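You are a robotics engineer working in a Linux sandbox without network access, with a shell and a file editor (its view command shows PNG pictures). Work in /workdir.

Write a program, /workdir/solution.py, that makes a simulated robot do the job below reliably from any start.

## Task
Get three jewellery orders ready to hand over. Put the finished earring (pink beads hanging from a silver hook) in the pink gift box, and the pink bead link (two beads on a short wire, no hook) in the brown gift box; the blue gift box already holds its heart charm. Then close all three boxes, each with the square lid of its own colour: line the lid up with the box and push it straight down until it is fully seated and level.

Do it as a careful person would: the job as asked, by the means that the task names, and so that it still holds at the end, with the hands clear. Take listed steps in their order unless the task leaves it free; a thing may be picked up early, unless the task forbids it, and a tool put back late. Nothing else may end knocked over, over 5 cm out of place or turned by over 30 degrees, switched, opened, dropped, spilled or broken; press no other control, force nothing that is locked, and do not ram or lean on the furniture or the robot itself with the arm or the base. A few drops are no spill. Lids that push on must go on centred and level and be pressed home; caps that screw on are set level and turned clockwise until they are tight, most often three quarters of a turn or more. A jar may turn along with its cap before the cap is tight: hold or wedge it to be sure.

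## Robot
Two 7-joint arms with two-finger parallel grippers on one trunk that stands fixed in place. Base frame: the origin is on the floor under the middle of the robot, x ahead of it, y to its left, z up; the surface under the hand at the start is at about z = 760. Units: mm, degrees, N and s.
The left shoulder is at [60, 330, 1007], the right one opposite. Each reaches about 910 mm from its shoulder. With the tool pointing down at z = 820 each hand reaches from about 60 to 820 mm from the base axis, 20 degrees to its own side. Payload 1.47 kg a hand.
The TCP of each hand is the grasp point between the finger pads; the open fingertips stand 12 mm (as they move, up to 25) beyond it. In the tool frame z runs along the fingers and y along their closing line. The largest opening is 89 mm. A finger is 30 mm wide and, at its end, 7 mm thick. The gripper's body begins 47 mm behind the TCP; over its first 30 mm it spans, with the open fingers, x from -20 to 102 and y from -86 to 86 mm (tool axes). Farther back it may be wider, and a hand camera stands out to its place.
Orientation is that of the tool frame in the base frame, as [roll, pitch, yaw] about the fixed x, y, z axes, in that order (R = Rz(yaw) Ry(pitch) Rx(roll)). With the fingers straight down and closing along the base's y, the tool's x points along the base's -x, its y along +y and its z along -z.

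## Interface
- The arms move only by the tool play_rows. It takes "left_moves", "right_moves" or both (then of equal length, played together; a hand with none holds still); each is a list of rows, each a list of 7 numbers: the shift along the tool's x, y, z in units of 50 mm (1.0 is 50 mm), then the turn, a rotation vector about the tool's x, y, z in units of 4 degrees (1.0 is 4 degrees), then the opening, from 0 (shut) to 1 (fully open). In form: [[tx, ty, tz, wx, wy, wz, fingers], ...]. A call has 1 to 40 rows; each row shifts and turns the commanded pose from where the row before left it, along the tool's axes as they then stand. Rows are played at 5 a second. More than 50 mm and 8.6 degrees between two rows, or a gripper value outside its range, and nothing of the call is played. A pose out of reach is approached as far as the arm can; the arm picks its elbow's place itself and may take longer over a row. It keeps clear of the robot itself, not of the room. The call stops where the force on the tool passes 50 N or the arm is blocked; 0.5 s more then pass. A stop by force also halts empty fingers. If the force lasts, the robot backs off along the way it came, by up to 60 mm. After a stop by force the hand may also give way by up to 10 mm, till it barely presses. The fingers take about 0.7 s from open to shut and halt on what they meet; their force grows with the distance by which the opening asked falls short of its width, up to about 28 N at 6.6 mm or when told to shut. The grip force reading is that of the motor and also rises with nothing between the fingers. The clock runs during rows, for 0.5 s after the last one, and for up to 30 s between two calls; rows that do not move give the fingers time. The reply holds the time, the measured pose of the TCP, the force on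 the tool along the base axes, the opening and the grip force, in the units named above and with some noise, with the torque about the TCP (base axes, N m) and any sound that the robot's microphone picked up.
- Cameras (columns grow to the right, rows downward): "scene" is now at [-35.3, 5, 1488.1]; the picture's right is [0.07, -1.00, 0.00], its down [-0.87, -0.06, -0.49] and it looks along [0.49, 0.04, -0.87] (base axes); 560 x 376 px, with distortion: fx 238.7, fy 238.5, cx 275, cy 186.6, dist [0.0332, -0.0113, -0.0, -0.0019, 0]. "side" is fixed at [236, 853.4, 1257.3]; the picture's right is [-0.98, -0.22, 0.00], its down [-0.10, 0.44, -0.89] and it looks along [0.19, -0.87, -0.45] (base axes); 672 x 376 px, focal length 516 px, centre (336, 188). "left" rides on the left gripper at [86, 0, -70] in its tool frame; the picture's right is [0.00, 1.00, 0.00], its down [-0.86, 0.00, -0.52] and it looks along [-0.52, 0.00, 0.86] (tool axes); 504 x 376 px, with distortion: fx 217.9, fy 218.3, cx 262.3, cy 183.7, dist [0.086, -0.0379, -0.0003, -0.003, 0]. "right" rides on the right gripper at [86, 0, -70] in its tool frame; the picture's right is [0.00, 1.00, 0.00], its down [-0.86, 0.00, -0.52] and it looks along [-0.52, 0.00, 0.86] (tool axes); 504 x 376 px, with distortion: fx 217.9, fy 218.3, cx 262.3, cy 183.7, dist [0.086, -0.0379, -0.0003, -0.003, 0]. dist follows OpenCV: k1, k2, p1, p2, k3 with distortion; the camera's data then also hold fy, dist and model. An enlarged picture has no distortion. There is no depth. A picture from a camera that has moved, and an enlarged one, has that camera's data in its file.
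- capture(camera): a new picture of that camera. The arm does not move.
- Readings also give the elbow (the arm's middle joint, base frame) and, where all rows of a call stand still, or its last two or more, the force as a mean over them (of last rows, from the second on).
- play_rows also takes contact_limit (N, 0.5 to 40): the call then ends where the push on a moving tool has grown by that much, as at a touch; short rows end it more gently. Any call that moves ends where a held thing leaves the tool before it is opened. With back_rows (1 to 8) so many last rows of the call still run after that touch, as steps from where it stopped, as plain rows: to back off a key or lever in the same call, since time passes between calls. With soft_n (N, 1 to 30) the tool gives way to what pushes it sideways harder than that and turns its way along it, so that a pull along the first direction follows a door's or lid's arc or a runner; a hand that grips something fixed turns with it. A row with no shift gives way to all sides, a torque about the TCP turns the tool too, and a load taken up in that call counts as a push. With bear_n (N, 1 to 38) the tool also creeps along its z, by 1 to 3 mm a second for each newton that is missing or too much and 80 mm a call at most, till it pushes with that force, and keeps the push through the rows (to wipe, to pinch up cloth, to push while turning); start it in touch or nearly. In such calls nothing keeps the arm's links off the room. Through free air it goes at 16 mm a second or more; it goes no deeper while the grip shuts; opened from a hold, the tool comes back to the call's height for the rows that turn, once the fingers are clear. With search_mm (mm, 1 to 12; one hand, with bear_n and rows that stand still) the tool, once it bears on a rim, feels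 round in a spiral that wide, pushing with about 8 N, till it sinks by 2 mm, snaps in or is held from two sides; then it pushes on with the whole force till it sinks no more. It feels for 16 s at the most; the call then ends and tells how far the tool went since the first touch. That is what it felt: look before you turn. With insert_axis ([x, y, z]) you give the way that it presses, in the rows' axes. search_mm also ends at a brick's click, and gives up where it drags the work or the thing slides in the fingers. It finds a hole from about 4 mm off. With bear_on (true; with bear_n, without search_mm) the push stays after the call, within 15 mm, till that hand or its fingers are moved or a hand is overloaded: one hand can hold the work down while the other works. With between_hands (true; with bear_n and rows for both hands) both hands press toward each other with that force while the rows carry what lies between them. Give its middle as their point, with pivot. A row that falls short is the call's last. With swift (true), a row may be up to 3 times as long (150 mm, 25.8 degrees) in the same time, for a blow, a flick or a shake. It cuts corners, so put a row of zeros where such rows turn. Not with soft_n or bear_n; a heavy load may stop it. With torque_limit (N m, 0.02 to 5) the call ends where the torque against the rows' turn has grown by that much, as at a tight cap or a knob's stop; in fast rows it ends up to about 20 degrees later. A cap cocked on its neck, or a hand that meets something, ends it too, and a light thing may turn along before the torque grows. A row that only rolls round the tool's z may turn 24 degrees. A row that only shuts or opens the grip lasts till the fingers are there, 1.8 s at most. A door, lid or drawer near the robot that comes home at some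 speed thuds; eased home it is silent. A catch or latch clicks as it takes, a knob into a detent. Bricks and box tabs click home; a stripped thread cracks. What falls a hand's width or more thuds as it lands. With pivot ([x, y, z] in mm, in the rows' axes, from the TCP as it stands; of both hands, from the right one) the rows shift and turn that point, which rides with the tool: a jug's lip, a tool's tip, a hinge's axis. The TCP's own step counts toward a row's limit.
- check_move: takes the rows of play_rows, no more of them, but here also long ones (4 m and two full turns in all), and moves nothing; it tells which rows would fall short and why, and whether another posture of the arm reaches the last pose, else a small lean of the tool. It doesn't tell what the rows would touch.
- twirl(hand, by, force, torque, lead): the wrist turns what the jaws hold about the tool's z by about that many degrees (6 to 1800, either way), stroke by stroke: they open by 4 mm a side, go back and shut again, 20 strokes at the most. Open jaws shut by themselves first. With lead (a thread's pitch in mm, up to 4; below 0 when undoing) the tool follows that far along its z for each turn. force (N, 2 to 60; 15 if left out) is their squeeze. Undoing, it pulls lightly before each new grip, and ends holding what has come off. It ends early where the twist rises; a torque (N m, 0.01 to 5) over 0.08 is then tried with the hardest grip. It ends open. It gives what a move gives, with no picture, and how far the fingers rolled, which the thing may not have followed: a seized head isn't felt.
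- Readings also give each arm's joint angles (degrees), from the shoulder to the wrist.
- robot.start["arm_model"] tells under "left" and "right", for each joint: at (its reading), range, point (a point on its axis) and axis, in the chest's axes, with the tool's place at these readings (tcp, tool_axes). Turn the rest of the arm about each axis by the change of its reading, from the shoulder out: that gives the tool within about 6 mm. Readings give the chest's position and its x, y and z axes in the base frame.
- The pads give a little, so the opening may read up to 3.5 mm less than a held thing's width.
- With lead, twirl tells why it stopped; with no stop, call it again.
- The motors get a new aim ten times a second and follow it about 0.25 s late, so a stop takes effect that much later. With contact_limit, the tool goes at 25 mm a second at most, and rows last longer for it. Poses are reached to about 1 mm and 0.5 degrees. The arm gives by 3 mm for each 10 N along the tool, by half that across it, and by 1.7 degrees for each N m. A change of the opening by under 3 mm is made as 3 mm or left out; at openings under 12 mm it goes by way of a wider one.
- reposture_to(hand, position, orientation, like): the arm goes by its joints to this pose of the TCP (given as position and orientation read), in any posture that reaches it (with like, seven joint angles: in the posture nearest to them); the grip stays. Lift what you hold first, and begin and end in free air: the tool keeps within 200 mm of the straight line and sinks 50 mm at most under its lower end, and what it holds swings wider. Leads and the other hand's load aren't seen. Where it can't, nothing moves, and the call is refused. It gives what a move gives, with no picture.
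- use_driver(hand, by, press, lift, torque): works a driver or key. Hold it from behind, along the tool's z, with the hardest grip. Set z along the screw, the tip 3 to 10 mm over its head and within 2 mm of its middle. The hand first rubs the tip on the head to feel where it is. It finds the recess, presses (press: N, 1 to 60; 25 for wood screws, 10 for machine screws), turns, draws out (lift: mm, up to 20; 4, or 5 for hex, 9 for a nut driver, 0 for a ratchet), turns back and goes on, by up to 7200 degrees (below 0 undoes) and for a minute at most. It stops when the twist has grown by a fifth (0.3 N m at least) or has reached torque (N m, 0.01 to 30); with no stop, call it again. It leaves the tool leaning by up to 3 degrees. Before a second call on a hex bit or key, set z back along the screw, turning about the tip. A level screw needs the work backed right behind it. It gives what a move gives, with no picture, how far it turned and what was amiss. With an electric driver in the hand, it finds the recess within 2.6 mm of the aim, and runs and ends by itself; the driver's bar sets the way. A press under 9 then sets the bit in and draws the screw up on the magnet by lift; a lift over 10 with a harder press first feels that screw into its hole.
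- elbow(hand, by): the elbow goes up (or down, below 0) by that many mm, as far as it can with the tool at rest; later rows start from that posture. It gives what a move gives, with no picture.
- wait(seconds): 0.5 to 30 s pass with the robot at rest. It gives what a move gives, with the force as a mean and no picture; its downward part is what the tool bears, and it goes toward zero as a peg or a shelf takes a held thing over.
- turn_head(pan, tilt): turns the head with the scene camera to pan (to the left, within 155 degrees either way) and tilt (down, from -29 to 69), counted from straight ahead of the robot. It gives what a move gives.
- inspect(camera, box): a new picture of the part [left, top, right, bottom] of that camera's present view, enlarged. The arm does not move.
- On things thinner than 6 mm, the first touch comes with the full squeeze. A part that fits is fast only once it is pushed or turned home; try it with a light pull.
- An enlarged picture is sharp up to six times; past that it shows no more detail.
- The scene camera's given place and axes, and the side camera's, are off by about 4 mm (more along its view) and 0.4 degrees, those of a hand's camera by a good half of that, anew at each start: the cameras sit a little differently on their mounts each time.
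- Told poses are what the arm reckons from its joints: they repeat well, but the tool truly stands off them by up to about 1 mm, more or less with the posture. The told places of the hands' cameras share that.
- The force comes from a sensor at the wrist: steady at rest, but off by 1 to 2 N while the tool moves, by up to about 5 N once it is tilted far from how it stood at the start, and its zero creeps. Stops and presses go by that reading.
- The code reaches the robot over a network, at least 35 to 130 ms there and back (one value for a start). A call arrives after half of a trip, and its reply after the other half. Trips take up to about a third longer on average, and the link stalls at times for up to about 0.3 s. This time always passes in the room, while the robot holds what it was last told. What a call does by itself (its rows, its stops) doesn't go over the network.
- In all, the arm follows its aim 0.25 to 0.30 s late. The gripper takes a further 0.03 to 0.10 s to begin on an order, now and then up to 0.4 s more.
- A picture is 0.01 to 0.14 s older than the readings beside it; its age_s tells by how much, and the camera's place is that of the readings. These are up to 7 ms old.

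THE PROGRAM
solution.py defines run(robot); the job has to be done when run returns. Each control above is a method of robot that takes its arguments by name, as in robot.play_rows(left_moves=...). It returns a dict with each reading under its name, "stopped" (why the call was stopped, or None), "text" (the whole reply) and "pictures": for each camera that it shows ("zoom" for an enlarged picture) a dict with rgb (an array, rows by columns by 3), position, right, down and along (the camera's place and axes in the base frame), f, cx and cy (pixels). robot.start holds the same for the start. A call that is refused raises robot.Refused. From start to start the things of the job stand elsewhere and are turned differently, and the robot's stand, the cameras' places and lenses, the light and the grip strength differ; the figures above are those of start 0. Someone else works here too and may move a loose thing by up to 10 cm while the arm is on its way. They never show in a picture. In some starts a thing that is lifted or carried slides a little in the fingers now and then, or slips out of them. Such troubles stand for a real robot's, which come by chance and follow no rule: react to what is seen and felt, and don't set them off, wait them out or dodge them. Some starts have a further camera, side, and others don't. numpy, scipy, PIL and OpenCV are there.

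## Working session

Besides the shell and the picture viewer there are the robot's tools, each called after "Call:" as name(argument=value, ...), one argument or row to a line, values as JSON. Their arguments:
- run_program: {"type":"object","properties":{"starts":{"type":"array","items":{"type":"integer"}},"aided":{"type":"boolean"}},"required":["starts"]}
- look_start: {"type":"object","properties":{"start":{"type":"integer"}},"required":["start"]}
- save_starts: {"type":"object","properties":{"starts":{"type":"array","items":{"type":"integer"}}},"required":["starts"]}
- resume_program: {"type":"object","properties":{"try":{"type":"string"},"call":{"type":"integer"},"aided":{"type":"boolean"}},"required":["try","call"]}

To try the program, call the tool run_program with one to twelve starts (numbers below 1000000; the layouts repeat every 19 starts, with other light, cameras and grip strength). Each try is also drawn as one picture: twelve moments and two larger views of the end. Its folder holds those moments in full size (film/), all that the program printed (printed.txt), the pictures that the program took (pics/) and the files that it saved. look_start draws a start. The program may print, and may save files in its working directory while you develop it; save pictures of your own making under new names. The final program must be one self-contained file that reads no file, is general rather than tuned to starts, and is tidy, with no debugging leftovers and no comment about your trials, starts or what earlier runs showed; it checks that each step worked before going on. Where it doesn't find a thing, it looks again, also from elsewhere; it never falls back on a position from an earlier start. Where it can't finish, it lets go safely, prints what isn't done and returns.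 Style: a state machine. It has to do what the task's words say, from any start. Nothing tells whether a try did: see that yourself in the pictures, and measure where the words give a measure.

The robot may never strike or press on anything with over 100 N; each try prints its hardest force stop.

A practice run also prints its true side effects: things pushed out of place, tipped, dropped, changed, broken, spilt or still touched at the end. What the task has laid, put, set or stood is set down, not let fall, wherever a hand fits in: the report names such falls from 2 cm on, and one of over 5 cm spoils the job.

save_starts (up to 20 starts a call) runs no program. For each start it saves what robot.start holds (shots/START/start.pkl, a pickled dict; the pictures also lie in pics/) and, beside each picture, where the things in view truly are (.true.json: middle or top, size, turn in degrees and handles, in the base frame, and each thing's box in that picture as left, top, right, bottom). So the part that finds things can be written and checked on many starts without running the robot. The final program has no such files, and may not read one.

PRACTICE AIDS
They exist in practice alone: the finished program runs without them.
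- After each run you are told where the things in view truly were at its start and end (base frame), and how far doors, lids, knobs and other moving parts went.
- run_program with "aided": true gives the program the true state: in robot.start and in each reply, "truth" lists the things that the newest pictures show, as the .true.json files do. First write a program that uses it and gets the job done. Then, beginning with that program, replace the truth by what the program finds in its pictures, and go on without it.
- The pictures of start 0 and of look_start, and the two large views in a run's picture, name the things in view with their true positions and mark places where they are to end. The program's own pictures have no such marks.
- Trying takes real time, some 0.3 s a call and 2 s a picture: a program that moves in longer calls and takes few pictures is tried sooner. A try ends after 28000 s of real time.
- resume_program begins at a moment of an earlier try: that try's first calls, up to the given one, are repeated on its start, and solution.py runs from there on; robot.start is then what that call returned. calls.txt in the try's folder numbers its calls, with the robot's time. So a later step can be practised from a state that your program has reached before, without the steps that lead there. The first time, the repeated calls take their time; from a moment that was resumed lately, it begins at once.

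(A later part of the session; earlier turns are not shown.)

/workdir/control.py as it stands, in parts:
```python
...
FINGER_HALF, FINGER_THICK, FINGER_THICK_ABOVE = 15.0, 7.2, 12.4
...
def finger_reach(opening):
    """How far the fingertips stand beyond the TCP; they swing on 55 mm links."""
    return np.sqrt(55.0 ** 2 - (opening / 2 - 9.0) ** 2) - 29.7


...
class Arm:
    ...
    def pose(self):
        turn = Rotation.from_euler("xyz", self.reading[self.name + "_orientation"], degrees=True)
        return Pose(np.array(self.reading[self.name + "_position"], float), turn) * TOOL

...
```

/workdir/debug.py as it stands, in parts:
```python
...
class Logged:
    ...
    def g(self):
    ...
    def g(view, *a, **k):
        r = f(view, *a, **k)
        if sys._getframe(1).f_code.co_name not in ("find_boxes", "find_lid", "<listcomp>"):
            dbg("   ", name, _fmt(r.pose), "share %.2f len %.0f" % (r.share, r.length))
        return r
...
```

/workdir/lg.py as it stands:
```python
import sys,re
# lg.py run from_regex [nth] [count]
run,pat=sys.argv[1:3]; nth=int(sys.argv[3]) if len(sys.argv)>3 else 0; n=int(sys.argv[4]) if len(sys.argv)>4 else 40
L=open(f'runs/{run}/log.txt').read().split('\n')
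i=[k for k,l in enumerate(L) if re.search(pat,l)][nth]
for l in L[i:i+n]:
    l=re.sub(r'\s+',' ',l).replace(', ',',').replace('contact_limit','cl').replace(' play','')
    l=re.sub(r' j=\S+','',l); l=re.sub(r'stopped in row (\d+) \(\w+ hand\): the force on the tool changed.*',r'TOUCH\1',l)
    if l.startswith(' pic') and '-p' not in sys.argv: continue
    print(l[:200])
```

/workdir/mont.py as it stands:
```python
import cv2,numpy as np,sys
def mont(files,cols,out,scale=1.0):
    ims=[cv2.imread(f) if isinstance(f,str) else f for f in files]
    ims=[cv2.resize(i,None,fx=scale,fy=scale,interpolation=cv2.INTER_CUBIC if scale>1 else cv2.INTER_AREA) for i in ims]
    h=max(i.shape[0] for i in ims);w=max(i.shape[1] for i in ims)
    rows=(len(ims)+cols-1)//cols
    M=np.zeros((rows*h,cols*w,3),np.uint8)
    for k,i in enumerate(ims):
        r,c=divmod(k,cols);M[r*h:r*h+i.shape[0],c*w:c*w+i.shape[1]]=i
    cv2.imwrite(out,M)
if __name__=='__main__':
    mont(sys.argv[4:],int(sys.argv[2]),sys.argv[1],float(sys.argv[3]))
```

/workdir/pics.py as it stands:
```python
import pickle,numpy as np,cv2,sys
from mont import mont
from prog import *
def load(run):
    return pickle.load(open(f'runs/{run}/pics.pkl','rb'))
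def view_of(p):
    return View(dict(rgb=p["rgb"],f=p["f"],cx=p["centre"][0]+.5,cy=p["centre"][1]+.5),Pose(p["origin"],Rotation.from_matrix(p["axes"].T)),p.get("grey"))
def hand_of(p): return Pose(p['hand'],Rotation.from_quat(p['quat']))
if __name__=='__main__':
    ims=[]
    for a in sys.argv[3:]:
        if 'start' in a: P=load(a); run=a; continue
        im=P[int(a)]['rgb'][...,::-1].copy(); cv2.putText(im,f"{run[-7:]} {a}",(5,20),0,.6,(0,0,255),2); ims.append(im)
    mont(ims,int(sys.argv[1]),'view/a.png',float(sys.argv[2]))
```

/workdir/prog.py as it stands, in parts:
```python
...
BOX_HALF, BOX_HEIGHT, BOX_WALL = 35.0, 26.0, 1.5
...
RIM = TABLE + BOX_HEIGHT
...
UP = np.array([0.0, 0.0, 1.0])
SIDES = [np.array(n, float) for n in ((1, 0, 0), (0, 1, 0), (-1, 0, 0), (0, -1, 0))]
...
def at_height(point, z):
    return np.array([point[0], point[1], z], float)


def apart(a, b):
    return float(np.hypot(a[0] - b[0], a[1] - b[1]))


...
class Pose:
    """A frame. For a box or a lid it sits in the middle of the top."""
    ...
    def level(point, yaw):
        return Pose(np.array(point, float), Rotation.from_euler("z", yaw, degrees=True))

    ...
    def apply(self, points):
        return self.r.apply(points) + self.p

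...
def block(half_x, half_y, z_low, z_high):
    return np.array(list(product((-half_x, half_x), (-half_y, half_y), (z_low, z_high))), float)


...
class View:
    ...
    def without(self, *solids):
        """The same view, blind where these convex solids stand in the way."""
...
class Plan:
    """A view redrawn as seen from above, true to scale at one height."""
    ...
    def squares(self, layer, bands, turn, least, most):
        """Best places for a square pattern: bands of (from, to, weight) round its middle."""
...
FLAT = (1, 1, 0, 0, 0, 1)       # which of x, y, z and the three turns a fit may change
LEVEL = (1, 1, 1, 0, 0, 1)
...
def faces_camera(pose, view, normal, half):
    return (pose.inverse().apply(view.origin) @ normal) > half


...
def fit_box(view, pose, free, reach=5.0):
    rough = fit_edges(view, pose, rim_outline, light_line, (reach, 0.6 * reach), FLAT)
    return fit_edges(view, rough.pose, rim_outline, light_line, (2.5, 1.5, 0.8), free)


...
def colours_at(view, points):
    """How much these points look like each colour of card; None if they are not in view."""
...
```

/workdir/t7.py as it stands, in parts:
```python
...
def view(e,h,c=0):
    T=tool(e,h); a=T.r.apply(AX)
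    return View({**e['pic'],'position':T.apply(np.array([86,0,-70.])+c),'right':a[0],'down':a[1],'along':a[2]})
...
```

```bash
cd /workdir; python3 lg.py 023_start20 "== pick_jewel" 1 90 | grep -v "repo\|leads\|boxes\|==" | cut -c1-170 | head -50; echo; python3 lg.py 023_start32 "== check_jewel" 0 12| cut -c1-170; python3 lg.py 023_start32 "== check_jewel" -1 12| cut -c1-170
```

```text
 60.2 l n=1 pos=[594.1,236.8,824.4] rpy=[0.2,-0.2,17.9] F=[-0.1,-0.2,0.0] T=[0.04,-0.02,-0.01] op=88.8/0.0 
 jewels [([594.5,237.0],17,0.8,0)]
 grasp [-2. -0.3 0. ] turn 10 opening 18.0
 62.0 l n=2 pos=[594.2,236.8,824.7] rpy=[0.2,-0.2,17.9] F=[0.0,0.0,0.2] T=[0.0,0.01,0.0] op=17.6/0.1 
 63.0 l n=2 pos=[592.9,236.5,825.1] rpy=[-0.2,0.0,27.7] F=[0.1,0.1,0.1] T=[0.0,0.02,0.0] op=17.6/0.2 
 65.0 l n=7 {'cl': 3.0} pos=[592.4,235.4,794.1] rpy=[0.2,0.1,27.2] F=[0.0,-0.4,0.1] T=[0.06,0.02,0.0] op=17.6/0.1 
 67.0 l n=13 {'cl': 2.5} pos=[592.7,235.5,788.0] rpy=[0.2,0.1,27.2] F=[0.0,0.0,0.4] T=[0.02,0.01,0.01] op=17.6/0.0 TOUCH8
 68.4 l n=2 pos=[593.7,234.8,790.8] rpy=[0.3,0.3,27.2] F=[0.9,0.1,4.2] T=[-0.02,0.0,-0.02] op=0.0/22.2 
 70.0 l n=2 pos=[593.6,234.7,791.0] rpy=[0.3,0.3,27.2] F=[-0.1,-0.1,0.1] T=[0.03,0.0,-0.01] op=18.1/0.0 
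!! setback the fingers did not close on the beads
 jewel (594.50 237.00 763.00 | 0.00 0.00 17.38) 0.8 0
 71.0 l n=2 pos=[593.7,234.7,791.0] rpy=[0.3,0.3,27.2] F=[-0.1,-0.1,-0.1] T=[0.02,0.0,-0.01] op=25.9/0.0 
 72.5 l n=4 pos=[593.1,235.2,927.1] rpy=[0.2,-0.1,27.1] F=[0.1,-0.3,-0.3] T=[0.03,0.02,-0.01] op=25.9/0.0 
 74.1 l n=5 pos=[476.3,340.4,1000.5] rpy=[-0.1,-0.1,27.2] F=[-0.5,-0.3,-0.4] T=[0.05,-0.05,0.01] op=88.8/0.0 
 83.9 l n=13 pos=[612.4,234.9,858.1] rpy=[-0.2,0.0,26.3] F=[0.1,-0.3,0.2] T=[0.05,0.01,0.0] op=88.8/0.0 
 jewels [([595.0,234.5],28,0.79,0)]
 jewel (595.00 234.50 763.00 | 0.00 0.00 27.98) 0.79 0
 85.0 l n=1 pos=[594.5,234.9,824.7] rpy=[0.0,-0.3,28.0] F=[-0.1,0.0,0.0] T=[0.02,-0.01,0.01] op=88.8/0.1 
 jewels [([595.5,234.5],28,0.79,0)]
 grasp [-6. 0. 0.] turn 0 opening 18.0
 86.9 l n=2 pos=[594.8,234.6,825.0] rpy=[0.0,-0.3,27.9] F=[-0.1,-0.2,0.1] T=[0.05,0.0,0.01] op=18.4/0.1 
 87.6 l n=1 pos=[590.6,232.2,824.8] rpy=[0.2,0.2,28.0] F=[-0.1,0.0,0.2] T=[0.02,-0.01,0.0] op=18.4/0.1 
 89.6 l n=7 {'cl': 3.0} pos=[590.0,231.7,793.3] rpy=[0.0,-0.3,27.9] F=[-0.3,0.3,-0.1] T=[-0.02,-0.04,0.0] op=18.4/0.0 
 91.6 l n=13 {'cl': 2.5} pos=[590.2,232.0,789.2] rpy=[0.0,-0.3,27.9] F=[-0.3,0.0,0.8] T=[0.02,-0.04,0.0] op=18.4/0.1 TOUCH7
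 93.0 l n=2 pos=[590.3,231.8,790.3] rpy=[0.0,-0.2,27.9] F=[-0.1,0.0,2.7] T=[0.02,-0.01,0.0] op=0.0/22.4 
 94.2 l n=2 pos=[589.9,231.5,789.4] rpy=[-0.2,0.0,27.9] F=[0.0,-0.2,1.0] T=[0.0,-0.01,0.01] op=18.1/0.0 
!! setback the fingers did not close on the beads
 jewel (595.50 234.50 763.00 | 0.00 0.00 27.99) 0.79 0
 95.4 l n=2 pos=[589.9,231.5,789.4] rpy=[-0.2,-0.1,27.9] F=[0.0,-0.2,0.2] T=[0.04,0.0,0.01] op=25.9/0.1 
 96.8 l n=4 pos=[589.6,231.9,929.5] rpy=[-0.1,0.0,27.9] F=[0.2,0.3,0.4] T=[-0.01,0.03,-0.01] op=25.9/0.0 
 98.3 l n=5 pos=[473.1,338.8,999.3] rpy=[0.3,0.6,28.0] F=[-0.3,-0.4,0.0] T=[0.07,-0.02,-0.01] op=88.8/0.1 
 107.5 l n=13 pos=[613.6,232.7,859.2] rpy=[-0.4,-0.1,27.6] F=[-0.2,0.5,0.4] T=[-0.07,-0.03,0.0] op=88.8/0.2 
 jewels [([597.0,232.0],29,0.77,0)]
 jewel (597.00 232.00 763.00 | 0.00 0.00 28.58) 0.77 0
 108.6 l n=1 pos=[597.6,232.4,824.7] rpy=[0.3,0.2,28.7] F=[-0.1,0.2,0.0] T=[-0.02,0.0,0.0] op=88.8/0.1 
 jewels [([597.0,232.5],30,0.8,0)]
 grasp [-2. -0. 0.] turn 0 opening 18.0
 110.4 l n=2 pos=[597.6,232.1,824.8] rpy=[0.4,0.1,28.6] F=[-0.2,0.2,0.2] T=[-0.03,-0.01,0.0] op=18.4/0.0 
 111.2 l n=1 pos=[595.9,232.1,824.5] rpy=[0.1,-0.3,29.7] F=[-0.2,0.0,0.2] T=[0.01,-0.02,0.0] op=18.4/0.1 
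 113.1 l n=7 {'cl': 3.0} pos=[594.9,231.2,793.0] rpy=[-0.3,0.0,29.7] F=[0.1,0.1,0.0] T=[0.0,0.03,0.0] op=18.4/0.1 
 115.1 l n=12 {'cl': 2.5} pos=[595.2,230.6,789.6] rpy=[-0.3,0.0,29.6] F=[0.0,0.2,0.7] T=[-0.02,0.01,0.0] op=18.4/0.0 TOUCH7
 116.3 l n=2 pos=[595.6,230.8,790.9] rpy=[-0.2,0.0,29.6] F=[-0.4,-0.7,2.7] T=[-0.05,0.01,0.0] op=0.0/20.8 
 117.5 l n=2 pos=[594.8,231.9,789.2] rpy=[-0.2,0.0,29.6] F=[-0.2,0.0,0.3] T=[0.0,-0.01,0.01] op=18.1/0.0 
!! setback the fingers did not close on the beads
 jewel (597.00 232.50 763.00 | 0.00 0.00 29.71) 0.8 0
 118.7 l n=2 pos=[594.8,231.8,789.2] rpy=[-0.2,0.0,29.6] F=[-0.2,0.1,0.1] T=[-0.01,-0.02,0.01] op=25.9/0.1 
 120.1 l n=4 pos=[593.7,231.9,930.1] rpy=[0.1,0.2,29.6] F=[0.2,0.5,0.0] T=[-0.04,0.03,0.0] op=25.9/0.0 
 122.4 l n=5 pos=[477.6,337.3,1000.0] rpy=[-0.1,-0.1,29.6] F=[0.0,0.0,0.1] T=[-0.01,0.01,-0.01] op=88.8/0.0 
 132.9 l n=13 pos=[616.6,229.8,859.6] rpy=[-0.1,0.1,29.5] F=[-0.1,0.1,0.1] T=[-0.01,0.0,0.0] op=88.8/0.0 
 jewels [([599.5,227.5],-150,0.78,72)]

== check_jewel ['earring']
 53.4 r n=2 pos=[552.5,-16.1,844.9] rpy=[0.0,0.0,-9.6] F=[0.0,0.4,0.1] T=[-0.04,-0.01,0.0] op=88.7/0.1 
 jewels [([501.2,-7.5],172,0.8,189)]
 56.9 r n=13 pos=[481.8,-64.2,844.3] rpy=[0.1,-0.3,-100.4] F=[0.4,0.4,0.2] T=[-0.05,0.05,0.0] op=88.7/0.0 
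 jewels [([500.2,-8.5],171,0.81,65)]
!! setback it is not to be seen in its box
== recover ['earring']
== survey ['earring']
 58.5 r n=3 pos=[481.9,-64.2,930.8] rpy=[-0.2,-0.1,-100.4] F=[0.1,0.1,0.1] T=[0.0,0.01,-0.01] op=88.7/0.1 
 60.4 r n=6 pos=[409.5,-238.5,1000.0] rpy=[0.0,0.0,-100.4] F=[-0.1,0.8,0.0] T=[-0.08,0.01,0.0] op=88.7/0.0 
== check_jewel ['link']
 142.8 r n=2 pos=[449.2,23.5,844.2] rpy=[0.3,-0.3,-0.7] F=[0.1,-0.1,-0.2] T=[0.03,0.01,0.0] op=88.7/0.0 
 jewels [([389.8,22.5],-1,0.81,0)]
 146.3 r n=13 pos=[389.4,-35.2,844.0] rpy=[0.1,-0.4,-90.5] F=[0.3,0.0,-0.1] T=[0.02,0.05,0.0] op=88.7/0.1 
 jewels [([388.8,22.5],-1,0.81,0)]
!! setback it is not to be seen in its box
== recover ['link']
== survey ['link']
 147.9 r n=3 pos=[389.1,-35.4,930.6] rpy=[-0.2,-0.2,-90.3] F=[0.2,-0.1,-0.3] T=[0.03,0.05,-0.01] op=88.7/0.0 
 149.7 r n=6 pos=[352.2,-220.2,1000.9] rpy=[-0.3,0.1,-90.5] F=[0.1,0.6,-0.5] T=[-0.08,0.03,0.0] op=88.7/0.1 
```

```bash
cd /workdir; grep -n "pic " runs/023_start20/log.txt | sed -n 7,18p | cut -c1-80; grep -n "check_jewel'" runs/023_start32/log.txt; python3 - <<'EOF'
import pickle
P=pickle.load(open('/workdir/runs/023_start32/pics.pkl','rb'))
print([i for i,p in enumerate(P) if 'check_jewel' in p['names']])
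P=pickle.load(open('/workdir/runs/023_start20/pics.pkl','rb'))
print([i for i,p in enumerate(P) if 'pick_jewel' in p['names']])
EOF
grep -n "stopped\|50 N" runs/023_start20/log.txt | grep -v "changed" | cut -c1-250
```

```text
50:    pic 6 ['calibrate', '_calibrate', 'look']
52:    pic 7 ['look', 'look_around', 'nearest_jewel']
57:    pic 8 ['look', 'look_around', 'nearest_jewel']
79:    pic 9 ['look', 'look_around', 'nearest_jewel']
84:    pic 10 ['look', 'look_around', 'nearest_jewel']
106:    pic 11 ['look', 'look_around', 'nearest_jewel']
111:    pic 12 ['look', 'look_around', 'nearest_jewel']
133:    pic 13 ['look', 'look_around', 'nearest_jewel']
138:    pic 14 ['look', 'look_around', 'nearest_jewel']
160:    pic 15 ['look', 'look_around', 'search']
164:    pic 16 ['look', 'look_around', 'sight_lid']
167:    pic 17 ['look', 'look_around', 'sight_lid']
49:    pic 6 ['look', 'check_jewel', 'g']
52:    pic 7 ['look', 'check_jewel', 'g']
136:    pic 16 ['look', 'check_jewel', 'g']
139:    pic 17 ['look', 'check_jewel', 'g']
[6, 7, 16, 17]
[2, 8, 10, 12, 14]
145:    141.2 play l n=2  pos=[596.3, 224.9, 791.1] rpy=[-0.1, 0.3, 31.1] F=[-0.1, -0.1, 1.1] T=[-0.04, 0.02, 0.0] op=1.9/0.1 j=-39,46,58,107,-49,56,-107 stopped in row 1 (left hand): the force on the tool passed its limit at 50 N (the readings
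```

```bash
cd /workdir; python3 pics.py 4 0.65 023_start20 7 8 10 14 023_start32 6 7 16 17
```

```text
(no output)
```

View /workdir/view/a.png

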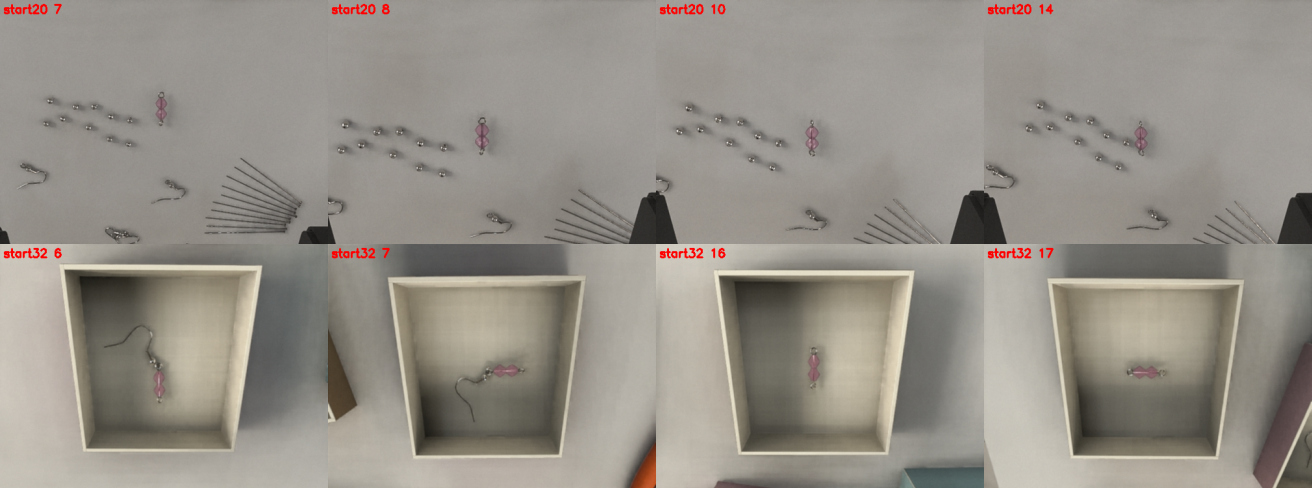

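```bash
cd /workdir; cat > t26.py <<'EOF'
from pics import *
import prog
def dbg_boxes(view,low,high,free=FLAT):
    plan = Plan(view, low, high, RIM, 1.25)
    detail = np.clip(plan.light - cv2.GaussianBlur(plan.light, (0, 0), 2.5), -0.05, 0.05) / 0.05
    bands = ((29.5, 32.5, -0.7), (33.0, 35.5, 1.0), (36.0, 38.5, -0.3))
    for guess in plan.squares(detail, bands, 3, 0.25, 8):
        fit = fit_box(view, guess, free, 3.5)
        box, eye = fit.pose, view.origin[2] - RIM
        spots = [BOX_HALF * n + a * np.cross(UP, n) - d * UP for n in SIDES
                 if faces_camera(box, view, n, BOX_HALF + 0.2 * eye)
                 for a in np.linspace(-30, 30, 21) for d in (7, 11, 15, 19)]
        walls = colours_at(view, box.apply(spots)) if spots else None
        print('  ',guess.p.round(1),round(guess.yaw),box.p.round(1),round(box.yaw,1),'%.2f %.0f'%(fit.share,fit.length),walls)
P=load('023_start32')
for i,c in ((6,(492,-5)),(7,(492,-5)),(16,(389,24)),(17,(389,24))):
    c=np.array([*c,RIM]); print(i); dbg_boxes(view_of(P[i]),c-70,c+70); dbg_boxes(view_of(P[i]),c-70,c+70,LEVEL)
EOF
python3 t26.py; grep -n "mount\|sight_box" runs/023_start32/log.txt | grep -v pic | cut -c1-150 | head -20; python3 lg.py 023_start28 "== put_jewel" 1 26 | grep "sight_box\|!!\|==" ; grep -n mount runs/023_start28/log.txt
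```

```text
6
   [492.   -7.5 786. ] 81 [492.3  -6.6 786. ] 80.1 0.50 132 None
   [504.5  60.  786. ] 81 [506.4  60.4 786. ] 80.0 0.53 70 {'pink': 4.299618740333244e-05, 'brown': 0.27514368295669556, 'blue': 0.0}
   [427.  15. 786.] 81 [426.5  15.1 786. ] 80.1 0.78 58 None
   [559.5 -17.5 786. ] 81 [559.  -17.4 786. ] 80.2 0.64 66 {'pink': 0.0, 'brown': 0.3204875886440277, 'blue': 0.0}
   [544.5 -15.  786. ] 81 [546.3 -16.3 786. ] 79.9 0.48 62 {'pink': 0.0, 'brown': 0.21547910571098328, 'blue': 8.626513590570539e-05}
   [492.   -7.5 786. ] 81 [492.2  -6.2 784.3] 80.1 1.00 264 None
   [504.5  60.  786. ] 81 [506.4  60.4 786. ] 80.0 0.53 70 {'pink': 4.299618740333244e-05, 'brown': 0.27513399720191956, 'blue': 0.0}
   [427.  15. 786.] 81 [426.5  15.1 786. ] 80.1 0.78 58 None
   [559.5 -17.5 786. ] 81 [559.  -17.4 786. ] 80.2 0.64 66 {'pink': 0.0, 'brown': 0.3204818367958069, 'blue': 0.0}
   [544.5 -15.  786. ] 81 [547.  -15.9 784.2] 79.9 0.56 74 {'pink': 0.0, 'brown': 0.21382343769073486, 'blue': 0.0008691000984981656}
7
   [492.   -7.5 786. ] 81 [491.9  -7.2 786. ] 80.1 0.50 132 None
   [475.8  -5.  786. ] 81 [477.6  -4.7 786. ] 80.0 0.29 76 None
   [497.   61.2 786. ] 81 [497.7  61.3 786. ] 80.1 0.85 69 None
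   [559.5 -13.8 786. ] 81 [559.4 -13.5 786. ] 80.1 0.49 64 {'pink': 0.0, 'brown': 0.29864639043807983, 'blue': 0.0}
   [428.2  23.8 786. ] 81 [427.6  22.9 786. ] 80.0 0.63 58 {'pink': 0.0012612644350156188, 'brown': 0.31169962882995605, 'blue': 0.02082565240561962}
   [483.2 -58.8 786. ] 81 [482.2 -60.6 786. ] 79.3 0.49 62 {'pink': 9.566678636474535e-05, 'brown': 0.15902113914489746, 'blue': 0.00451976153999567}
   [492.   -7.5 786. ] 81 [491.5  -7.  784.3] 80.1 1.00 264 None
   [475.8  -5.  786. ] 81 [477.9  -4.6 784.4] 80.0 0.50 132 None
   [497.   61.2 786. ] 81 [498.6  61.7 779.7] 80.1 0.91 75 None
   [559.5 -13.8 786. ] 81 [559.4 -13.4 786.2] 80.1 0.49 64 {'pink': 9.841010614763945e-05, 'brown': 0.2991734743118286, 'blue': 0.0}
   [428.2  23.8 786. ] 81 [427.6  22.9 786. ] 80.0 0.63 58 {'pink': 0.0012281072558835149, 'brown': 0.3113701641559601, 'blue': 0.020942043513059616}
   [483.2 -58.8 786. ] 81 [481.7 -61.2 784.2] 79.3 0.61 76 {'pink': 4.2584642869769596e-06, 'brown': 0.15720738470554352, 'blue': 0.005792512558400631}
16
   [389.   21.5 786. ] 0 [389.6  22.2 786. ] -0.8 0.50 132 None
   [390.2  90.2 786. ] 0 [391.6  90.7 786. ] -0.8 0.67 90 {'pink': 0.0021772999316453934, 'brown': 0.2832546830177307, 'blue': 0.0}
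   [321.5  34.  786. ] 0 [321.2  34.  786. ] -0.8 0.75 58 None
   [457.8  32.8 786. ] 0 [457.4  33.2 786. ] -0.6 0.61 62 {'pink': 0.00019495582091622055, 'brown': 0.3199440836906433, 'blue': 0.0011823102831840515}
   [442.8  21.5 786. ] 0 [443.   22.2 786. ] -0.8 0.53 69 {'pink': 0.0003960242902394384, 'brown': 0.21372301876544952, 'blue': 0.0}
   [400.2 -46.  786. ] 0 [402.3 -45.8 786. ] -0.8 0.47 62 {'pink': 0.002380009274929762, 'brown': 0.2968232333660126, 'blue': 0.0}
   [389.   21.5 786. ] 0 [389.4  22.6 784.5] -0.8 1.00 264 None
   [390.2  90.2 786. ] 0 [391.6  90.7 785.7] -0.8 0.70 93 {'pink': 0.0019517483888193965, 'brown': 0.28333809971809387, 'blue': 0.0}
   [321.5  34.  786. ] 0 [321.2  34.  786. ] -0.8 0.75 58 None
   [457.8  32.8 786. ] 0 [459.3  34.6 781.6] -0.6 0.63 64 {'pink': 0.00030489187338389456, 'brown': 0.31998512148857117, 'blue': 0.0019382912432774901}
   [442.8  21.5 786. ] 0 [443.5  21.8 784.5] -0.8 0.62 80 {'pink': 0.0007995415944606066, 'brown': 0.21500656008720398, 'blue': 0.0}
   [400.2 -46.  786. ] 0 [402.3 -45.8 786. ] -0.8 0.47 62 {'pink': 0.0023791231215000153, 'brown': 0.2968515455722809, 'blue': 0.0}
17
   [387.8  21.5 786. ] 0 [388.1  22.2 786. ] -0.8 0.50 132 None
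   [385.2  90.2 786. ] 0 [384.   90.8 786. ] -0.9 0.84 70 None
   [456.5  22.8 786. ] 0 [456.6  24.2 786. ] -0.8 0.54 70 {'pink': 5.0625814765226096e-05, 'brown': 0.3341316282749176, 'blue': 0.0}
   [419. -16. 786.] 81 [419.4 -16.  786. ] 80.1 0.30 46 None
   [386.5 -29.8 786. ] 87 [388.6 -31.5 786. ] 89.7 0.37 46 {'pink': 0.0, 'brown': 0.15495851635932922, 'blue': 0.0}
   [404. -46. 786.] 0 [404.9 -45.6 786. ] -0.8 0.58 56 {'pink': 0.00555952824652195, 'brown': 0.27475565671920776, 'blue': 0.0}
   [387.8  21.5 786. ] 0 [388.6  22.3 784.2] -0.8 1.00 264 None
   [385.2  90.2 786. ] 0 [384.   90.8 786. ] -0.9 0.84 70 None
   [456.5  22.8 786. ] 0 [456.2  23.9 787.5] -0.8 0.55 72 {'pink': 0.0, 'brown': 0.3367973566055298, 'blue': 0.0}
   [419. -16. 786.] 81 [418.2 -15.3 788.1] 80.0 0.31 48 None
   [386.5 -29.8 786. ] 87 [387.9 -32.2 784. ] 89.4 0.56 70 {'pink': 7.854945579310879e-05, 'brown': 0.15661132335662842, 'blue': 4.400648322189227e-05}
   [404. -46. 786.] 0 [404.9 -45.6 786. ] -0.8 0.58 56 {'pink': 0.0055675208568573, 'brown': 0.27474838495254517, 'blue': 0.0}
11:    mount right 0.92 [-82.99  -1.91  68.82]
36:    sight_box 50 (493.36 -5.55 784.27 | 0.00 0.00 79.85)
39:    sight_box 50 (493.17 -5.51 784.49 | 0.00 0.00 79.93)
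66:    mount left 0.9 [-86.68   0.36  72.27]
124:    sight_box 50 (389.45 24.73 784.58 | 0.00 0.00 -0.63)
127:    sight_box 50 (389.34 24.48 784.62 | 0.00 0.00 -0.71)
211:    sight_box 50 (480.59 110.45 786.41 | 0.00 0.00 -0.14)
215:    sight_box 50 (480.43 110.32 786.57 | 0.00 0.00 -0.21)
== put_jewel ['link']
 sight_box 50 (472.12 -176.39 787.15 | 0.00 0.00 74.96)
 sight_box 50 (473.14 -144.69 786.03 | 0.00 0.00 75.21)
 sight_box 50 (483.10 -108.12 786.00 | 0.00 0.00 74.87)
 sight_box 50 (472.23 -176.28 787.05 | 0.00 0.00 75.00)
 sight_box 50 (469.30 -209.30 789.59 | 0.00 0.00 75.46)
 sight_box 50 (467.46 -215.64 783.76 | 0.00 0.00 75.87)
!! setback the brown box can't be measured
== recover ['link']
10:    mount left 0.9 [-87.04   0.62  70.66]
21:    mount right 0.9 [-84.89   0.99  71.3 ]
```

```bash
cd /workdir; cat > t27.py <<'EOF'
import glob,re,sys
from pics import *
def cands(view,low,high,free=LEVEL):
    plan = Plan(view, low, high, RIM, 1.25)
    detail = np.clip(plan.light - cv2.GaussianBlur(plan.light, (0, 0), 2.5), -0.05, 0.05) / 0.05
    bands = ((29.5, 32.5, -0.7), (33.0, 35.5, 1.0), (36.0, 38.5, -0.3))
    out=[]
    for guess in plan.squares(detail, bands, 3, 0.25, 8):
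        fit = fit_box(view, guess, free, 3.5)
        out.append(fit)
    return out
def centre_of(v):
    d=v.axes.T@np.array([(v.rgb.shape[1]/2-v.centre[0])/v.f,(v.rgb.shape[0]/2-v.centre[1])/v.f,1]); return v.origin+d*(RIM-v.origin[2])/d[2]
if __name__=='__main__':
    P=load('023_start28')
    for i,p in enumerate(P[:22]):
        if 'sight_box' in p['names']:
            v=view_of(p); c=centre_of(v)
            print(i,c.round(),[(f.pose.p.round().tolist(),round(f.share,2),round(f.length)) for f in cands(v,c-90,c+90) if f.share>=0.55 and f.length>110])
EOF
python3 t27.py | sed 's/np.float64//g'; python3 pics.py 4 0.65 023_start28 9 10 11 12
```

```text
5 [476.  93. 786.] [([476.0, 79.0, 786.0], (0.99), 261), ([565.0, 108.0, 785.0], (0.74), 116)]
6 [474.  92. 786.] [([476.0, 79.0, 786.0], (0.96), 254), ([565.0, 108.0, 784.0], (0.76), 120)]
10 [ 467. -112.  786.] [([477.0, -132.0, 786.0], (0.6), 159), ([472.0, -176.0, 787.0], (0.74), 140)]
11 [ 476. -193.  786.] [([483.0, -109.0, 786.0], (0.91), 118), ([473.0, -145.0, 786.0], (0.55), 146), ([478.0, -126.0, 786.0], (0.77), 129), ([469.0, -210.0, 790.0], (0.71), 134)]
12 [ 477. -162.  786.] [([483.0, -108.0, 786.0], (1.0), 188)]
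13 [ 466. -112.  786.] [([477.0, -132.0, 786.0], (0.61), 160), ([482.0, -115.0, 787.0], (0.56), 148), ([472.0, -176.0, 787.0], (0.73), 138)]
14 [ 476. -193.  786.] [([483.0, -108.0, 786.0], (1.0), 128), ([474.0, -144.0, 786.0], (0.58), 128), ([479.0, -125.0, 786.0], (0.72), 117), ([469.0, -209.0, 790.0], (0.62), 117)]
15 [ 475. -225.  786.] [([467.0, -216.0, 784.0], (0.6), 158)]
18 [ 488. -126.  786.] [([483.0, -108.0, 786.0], (0.99), 261)]
19 [ 487. -125.  786.] [([483.0, -108.0, 786.0], (0.99), 261)]
```

View /workdir/view/a.png

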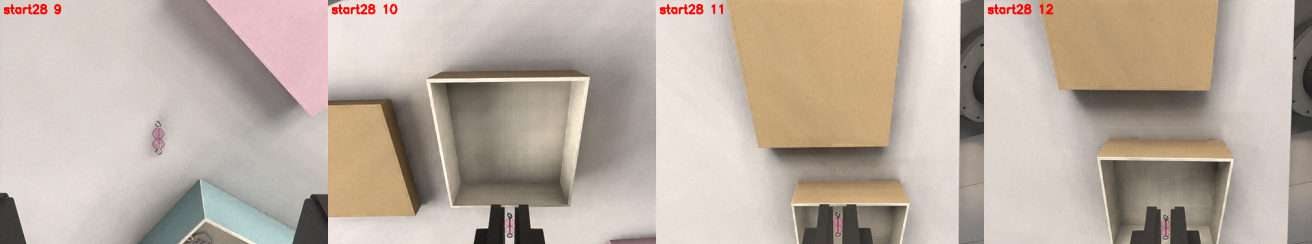

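```bash
cd /workdir; cat > t28.py <<'EOF'
import glob,re,sys,pickle
from multiprocessing import Pool
from t27 import *
def masked(p):
    v=view_of(p); hand=hand_of(p); op=p['opening']; z=-finger_reach(op)
    fingers = [block(FINGER_HALF + 1, thick / 2 + 1, z + start - 1, z + 60) + [0, side * (op + thick) / 2, 0] for side in (1, -1) for thick, start in ((FINGER_THICK, 0), (FINGER_THICK_ABOVE, 17), (50, 40))]
    sol=list(map(hand.apply,fingers))
    if 60<op<80: sol.append((hand*Pose.level([0,0,-8.5],0)).apply(block(39.5,39,-13,1.5)))
    return v.without(*sol)
def job(f):
    P=pickle.load(open(f,'rb')); L=open(f.replace('pics.pkl','log.txt')).read()
    truth=[np.array(list(map(float,m))) for m in re.findall(r'   box \((\S+) (\S+) (\S+) ',L)]
    out=[]
    for i,p in enumerate(P):
        if 'sight_box' in p['names'] or 'check_jewel' in p['names'][:2]:
            v=masked(p); hand=hand_of(p)
            c=at_height(hand.apply([-60 if 'check_jewel' in p['names'] else -40,0,0]),RIM)
            if not truth: continue
            t=min(truth,key=lambda t:apart(t,c))
            if apart(t,c)>20: continue
            plan = Plan(v, c-75, c+75, RIM, 1.25)
            detail = np.clip(plan.light - cv2.GaussianBlur(plan.light, (0, 0), 2.5), -0.05, 0.05) / 0.05
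            bands = ((29.5, 32.5, -0.7), (33.0, 35.5, 1.0), (36.0, 38.5, -0.3))
            fits=[fit_box(v,g,LEVEL,3.5) for g in plan.squares(detail, bands, 3, 0.25, 8)]
            out.append((f.split('/')[1],i,60<p['opening']<80,[(apart(x.pose.p,t),x.share,x.length,x.pose.p[2]) for x in fits]))
    return out
if __name__=='__main__':
    fs=[f for r in ('013','017','022','023') for f in sorted(glob.glob(f'runs/{r}_start*/pics.pkl'))]
    R=sum(Pool(8).map(job,fs),[]); pickle.dump(R,open('/tmp/R.pkl','wb'))
    tr=[(max([c[1:] for c in cs if c[0]<4],default=(0,0,0)),r,i,lid) for r,i,lid,cs in R]
    print(len(R),'true shares lowest',[(np.round(t[0],2).tolist(),t[1],t[2],t[3]) for t in sorted(tr)[:12]])
    fa=[(c[1:],r,i,lid) for r,i,lid,cs in R for c in cs if 4<c[0]<65 and c[2]>=120 and abs(c[3]-RIM)<4]
    print('false highest',[(np.round(t[0],2).tolist(),t[1],t[2],t[3]) for t in sorted(fa)[::-1][:10]])
    print('true length lowest',sorted(t[0][1] for t in tr)[:12])
EOF
nproc; time python3 t28.py
```

```text
2
528 true shares lowest [([0, 0, 0], '013_start2', 32, True), ([0, 0, 0], '017_start0', 28, True), ([0, 0, 0], '017_start10', 16, True), ([0, 0, 0], '022_start10', 16, True), ([0, 0, 0], '023_start28', 10, False), ([0, 0, 0], '023_start28', 37, True), ([0.88, 213.0, 786.04], '023_start30', 9, False), ([0.9, 217.5, 786.45], '013_start15', 11, False), ([0.91, 216.0, 785.46], '023_start26', 10, False), ([0.91, 219.0, 786.45], '022_start3', 10, False), ([0.91, 219.0, 786.02], '023_start24', 10, False), ([0.91, 220.5, 785.51], '022_start18', 9, False)]
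false highest [([0.82, 133.5, 783.34], '017_start0', 28, True), ([0.74, 130.5, 786.75], '013_start5', 29, True), ([0.73, 127.5, 786.6], '022_start18', 28, True), ([0.72, 127.5, 786.57], '023_start23', 31, True), ([0.72, 127.5, 786.18], '022_start10', 41, True), ([0.71, 135.0, 785.48], '023_start26', 23, True), ([0.71, 121.5, 786.2], '023_start28', 38, True), ([0.69, 123.0, 786.31], '023_start20', 25, True), ([0.69, 129.0, 786.63], '023_start24', 24, True), ([0.68, 121.5, 786.43], '023_start32', 24, True)]
true length lowest [0, 0, 0, 0, 0, 0, np.float64(111.0), np.float64(114.0), np.float64(114.0), np.float64(115.5), np.float64(118.5), np.float64(123.0)]
real	0m34.014s
user	1m5.782s
sys	0m1.169s
```

```bash
cd /workdir; cat > t29.py <<'EOF'
from t28 import *
ims=[]
for r,i in (('013_start2',32),('017_start0',28),('017_start10',16),('022_start10',16),('023_start28',10),('023_start28',37)):
    P=load(r); p=P[i]; v=masked(p); hand=hand_of(p); c=at_height(hand.apply([-40,0,0]),RIM)
    L=open(f'runs/{r}/log.txt').read()
    truth=[np.array(list(map(float,m))) for m in re.findall(r'   box \((\S+) (\S+) (\S+) \| \S+ \S+ (\S+)\)',L)]
    t=min(truth,key=lambda t:apart(t,c))
    plan = Plan(v, c-75, c+75, RIM, 1.25)
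    detail = np.clip(plan.light - cv2.GaussianBlur(plan.light, (0, 0), 2.5), -0.05, 0.05) / 0.05
    bands = ((29.5, 32.5, -0.7), (33.0, 35.5, 1.0), (36.0, 38.5, -0.3))
    gs=plan.squares(detail, bands, 3, 0.25, 8)
    f=fit_box(v,Pose.level(at_height(t,RIM),t[3]),LEVEL,3.5)
    print(r,i,t,'seeded',f.pose.p.round(1),round(f.share,2),f.length,[(g.p[:2].round().tolist(),round(g.yaw)) for g in gs[:4]])
    a=(plan.rgb[...,::-1]*plan.seen[...,None]).astype(np.uint8); b=np.dstack([(detail*127+128).astype(np.uint8)]*3)
    ims+= [cv2.resize(np.vstack([a,b]),None,fx=1.7,fy=1.7,interpolation=cv2.INTER_NEAREST)]
mont(ims,6,'view/a.png',1.0)
EOF
python3 t29.py
```

```text
013_start2 32 [ 4.8094e+02  6.0240e+01  7.8621e+02 -7.0000e-02] seeded [480.9  60.2 786.2] 1.0 144.0 [([481.0, 66.0], 0), ([412.0, 56.0], 0)]
017_start0 28 [ 4.8035e+02  1.5975e+02  7.8623e+02 -2.0000e-02] seeded [480.3 159.9 785.9] 1.0 160.5 [([480.0, 154.0], 0), ([479.0, 92.0], 0), ([480.0, 228.0], 0)]
017_start10 16 [375.88 159.04 786.24  19.98] seeded [375.6 159.3 786.6] 1.0 147.0 [([377.0, 154.0], 21), ([314.0, 129.0], 21), ([352.0, 150.0], 21)]
022_start10 16 [377.07 159.65 786.36  19.74] seeded [377.1 159.5 786.3] 1.0 147.0 [([379.0, 154.0], 21), ([314.0, 132.0], 21), ([346.0, 149.0], 18)]
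023_start28 10 [ 483.11 -107.59  786.11   74.89] seeded [ 483.6 -108.9  786.2] 0.93 225.0 [([477.0, -132.0], 75), ([470.0, -176.0], 75), ([419.0, -87.0], 75), ([497.0, -42.0], 75)]
023_start28 37 [ 5.8042e+02  1.1043e+02  7.8596e+02 -1.3000e-01] seeded [580.7 110.1 785.9] 1.0 150.0 [([580.0, 115.0], 0)]
```

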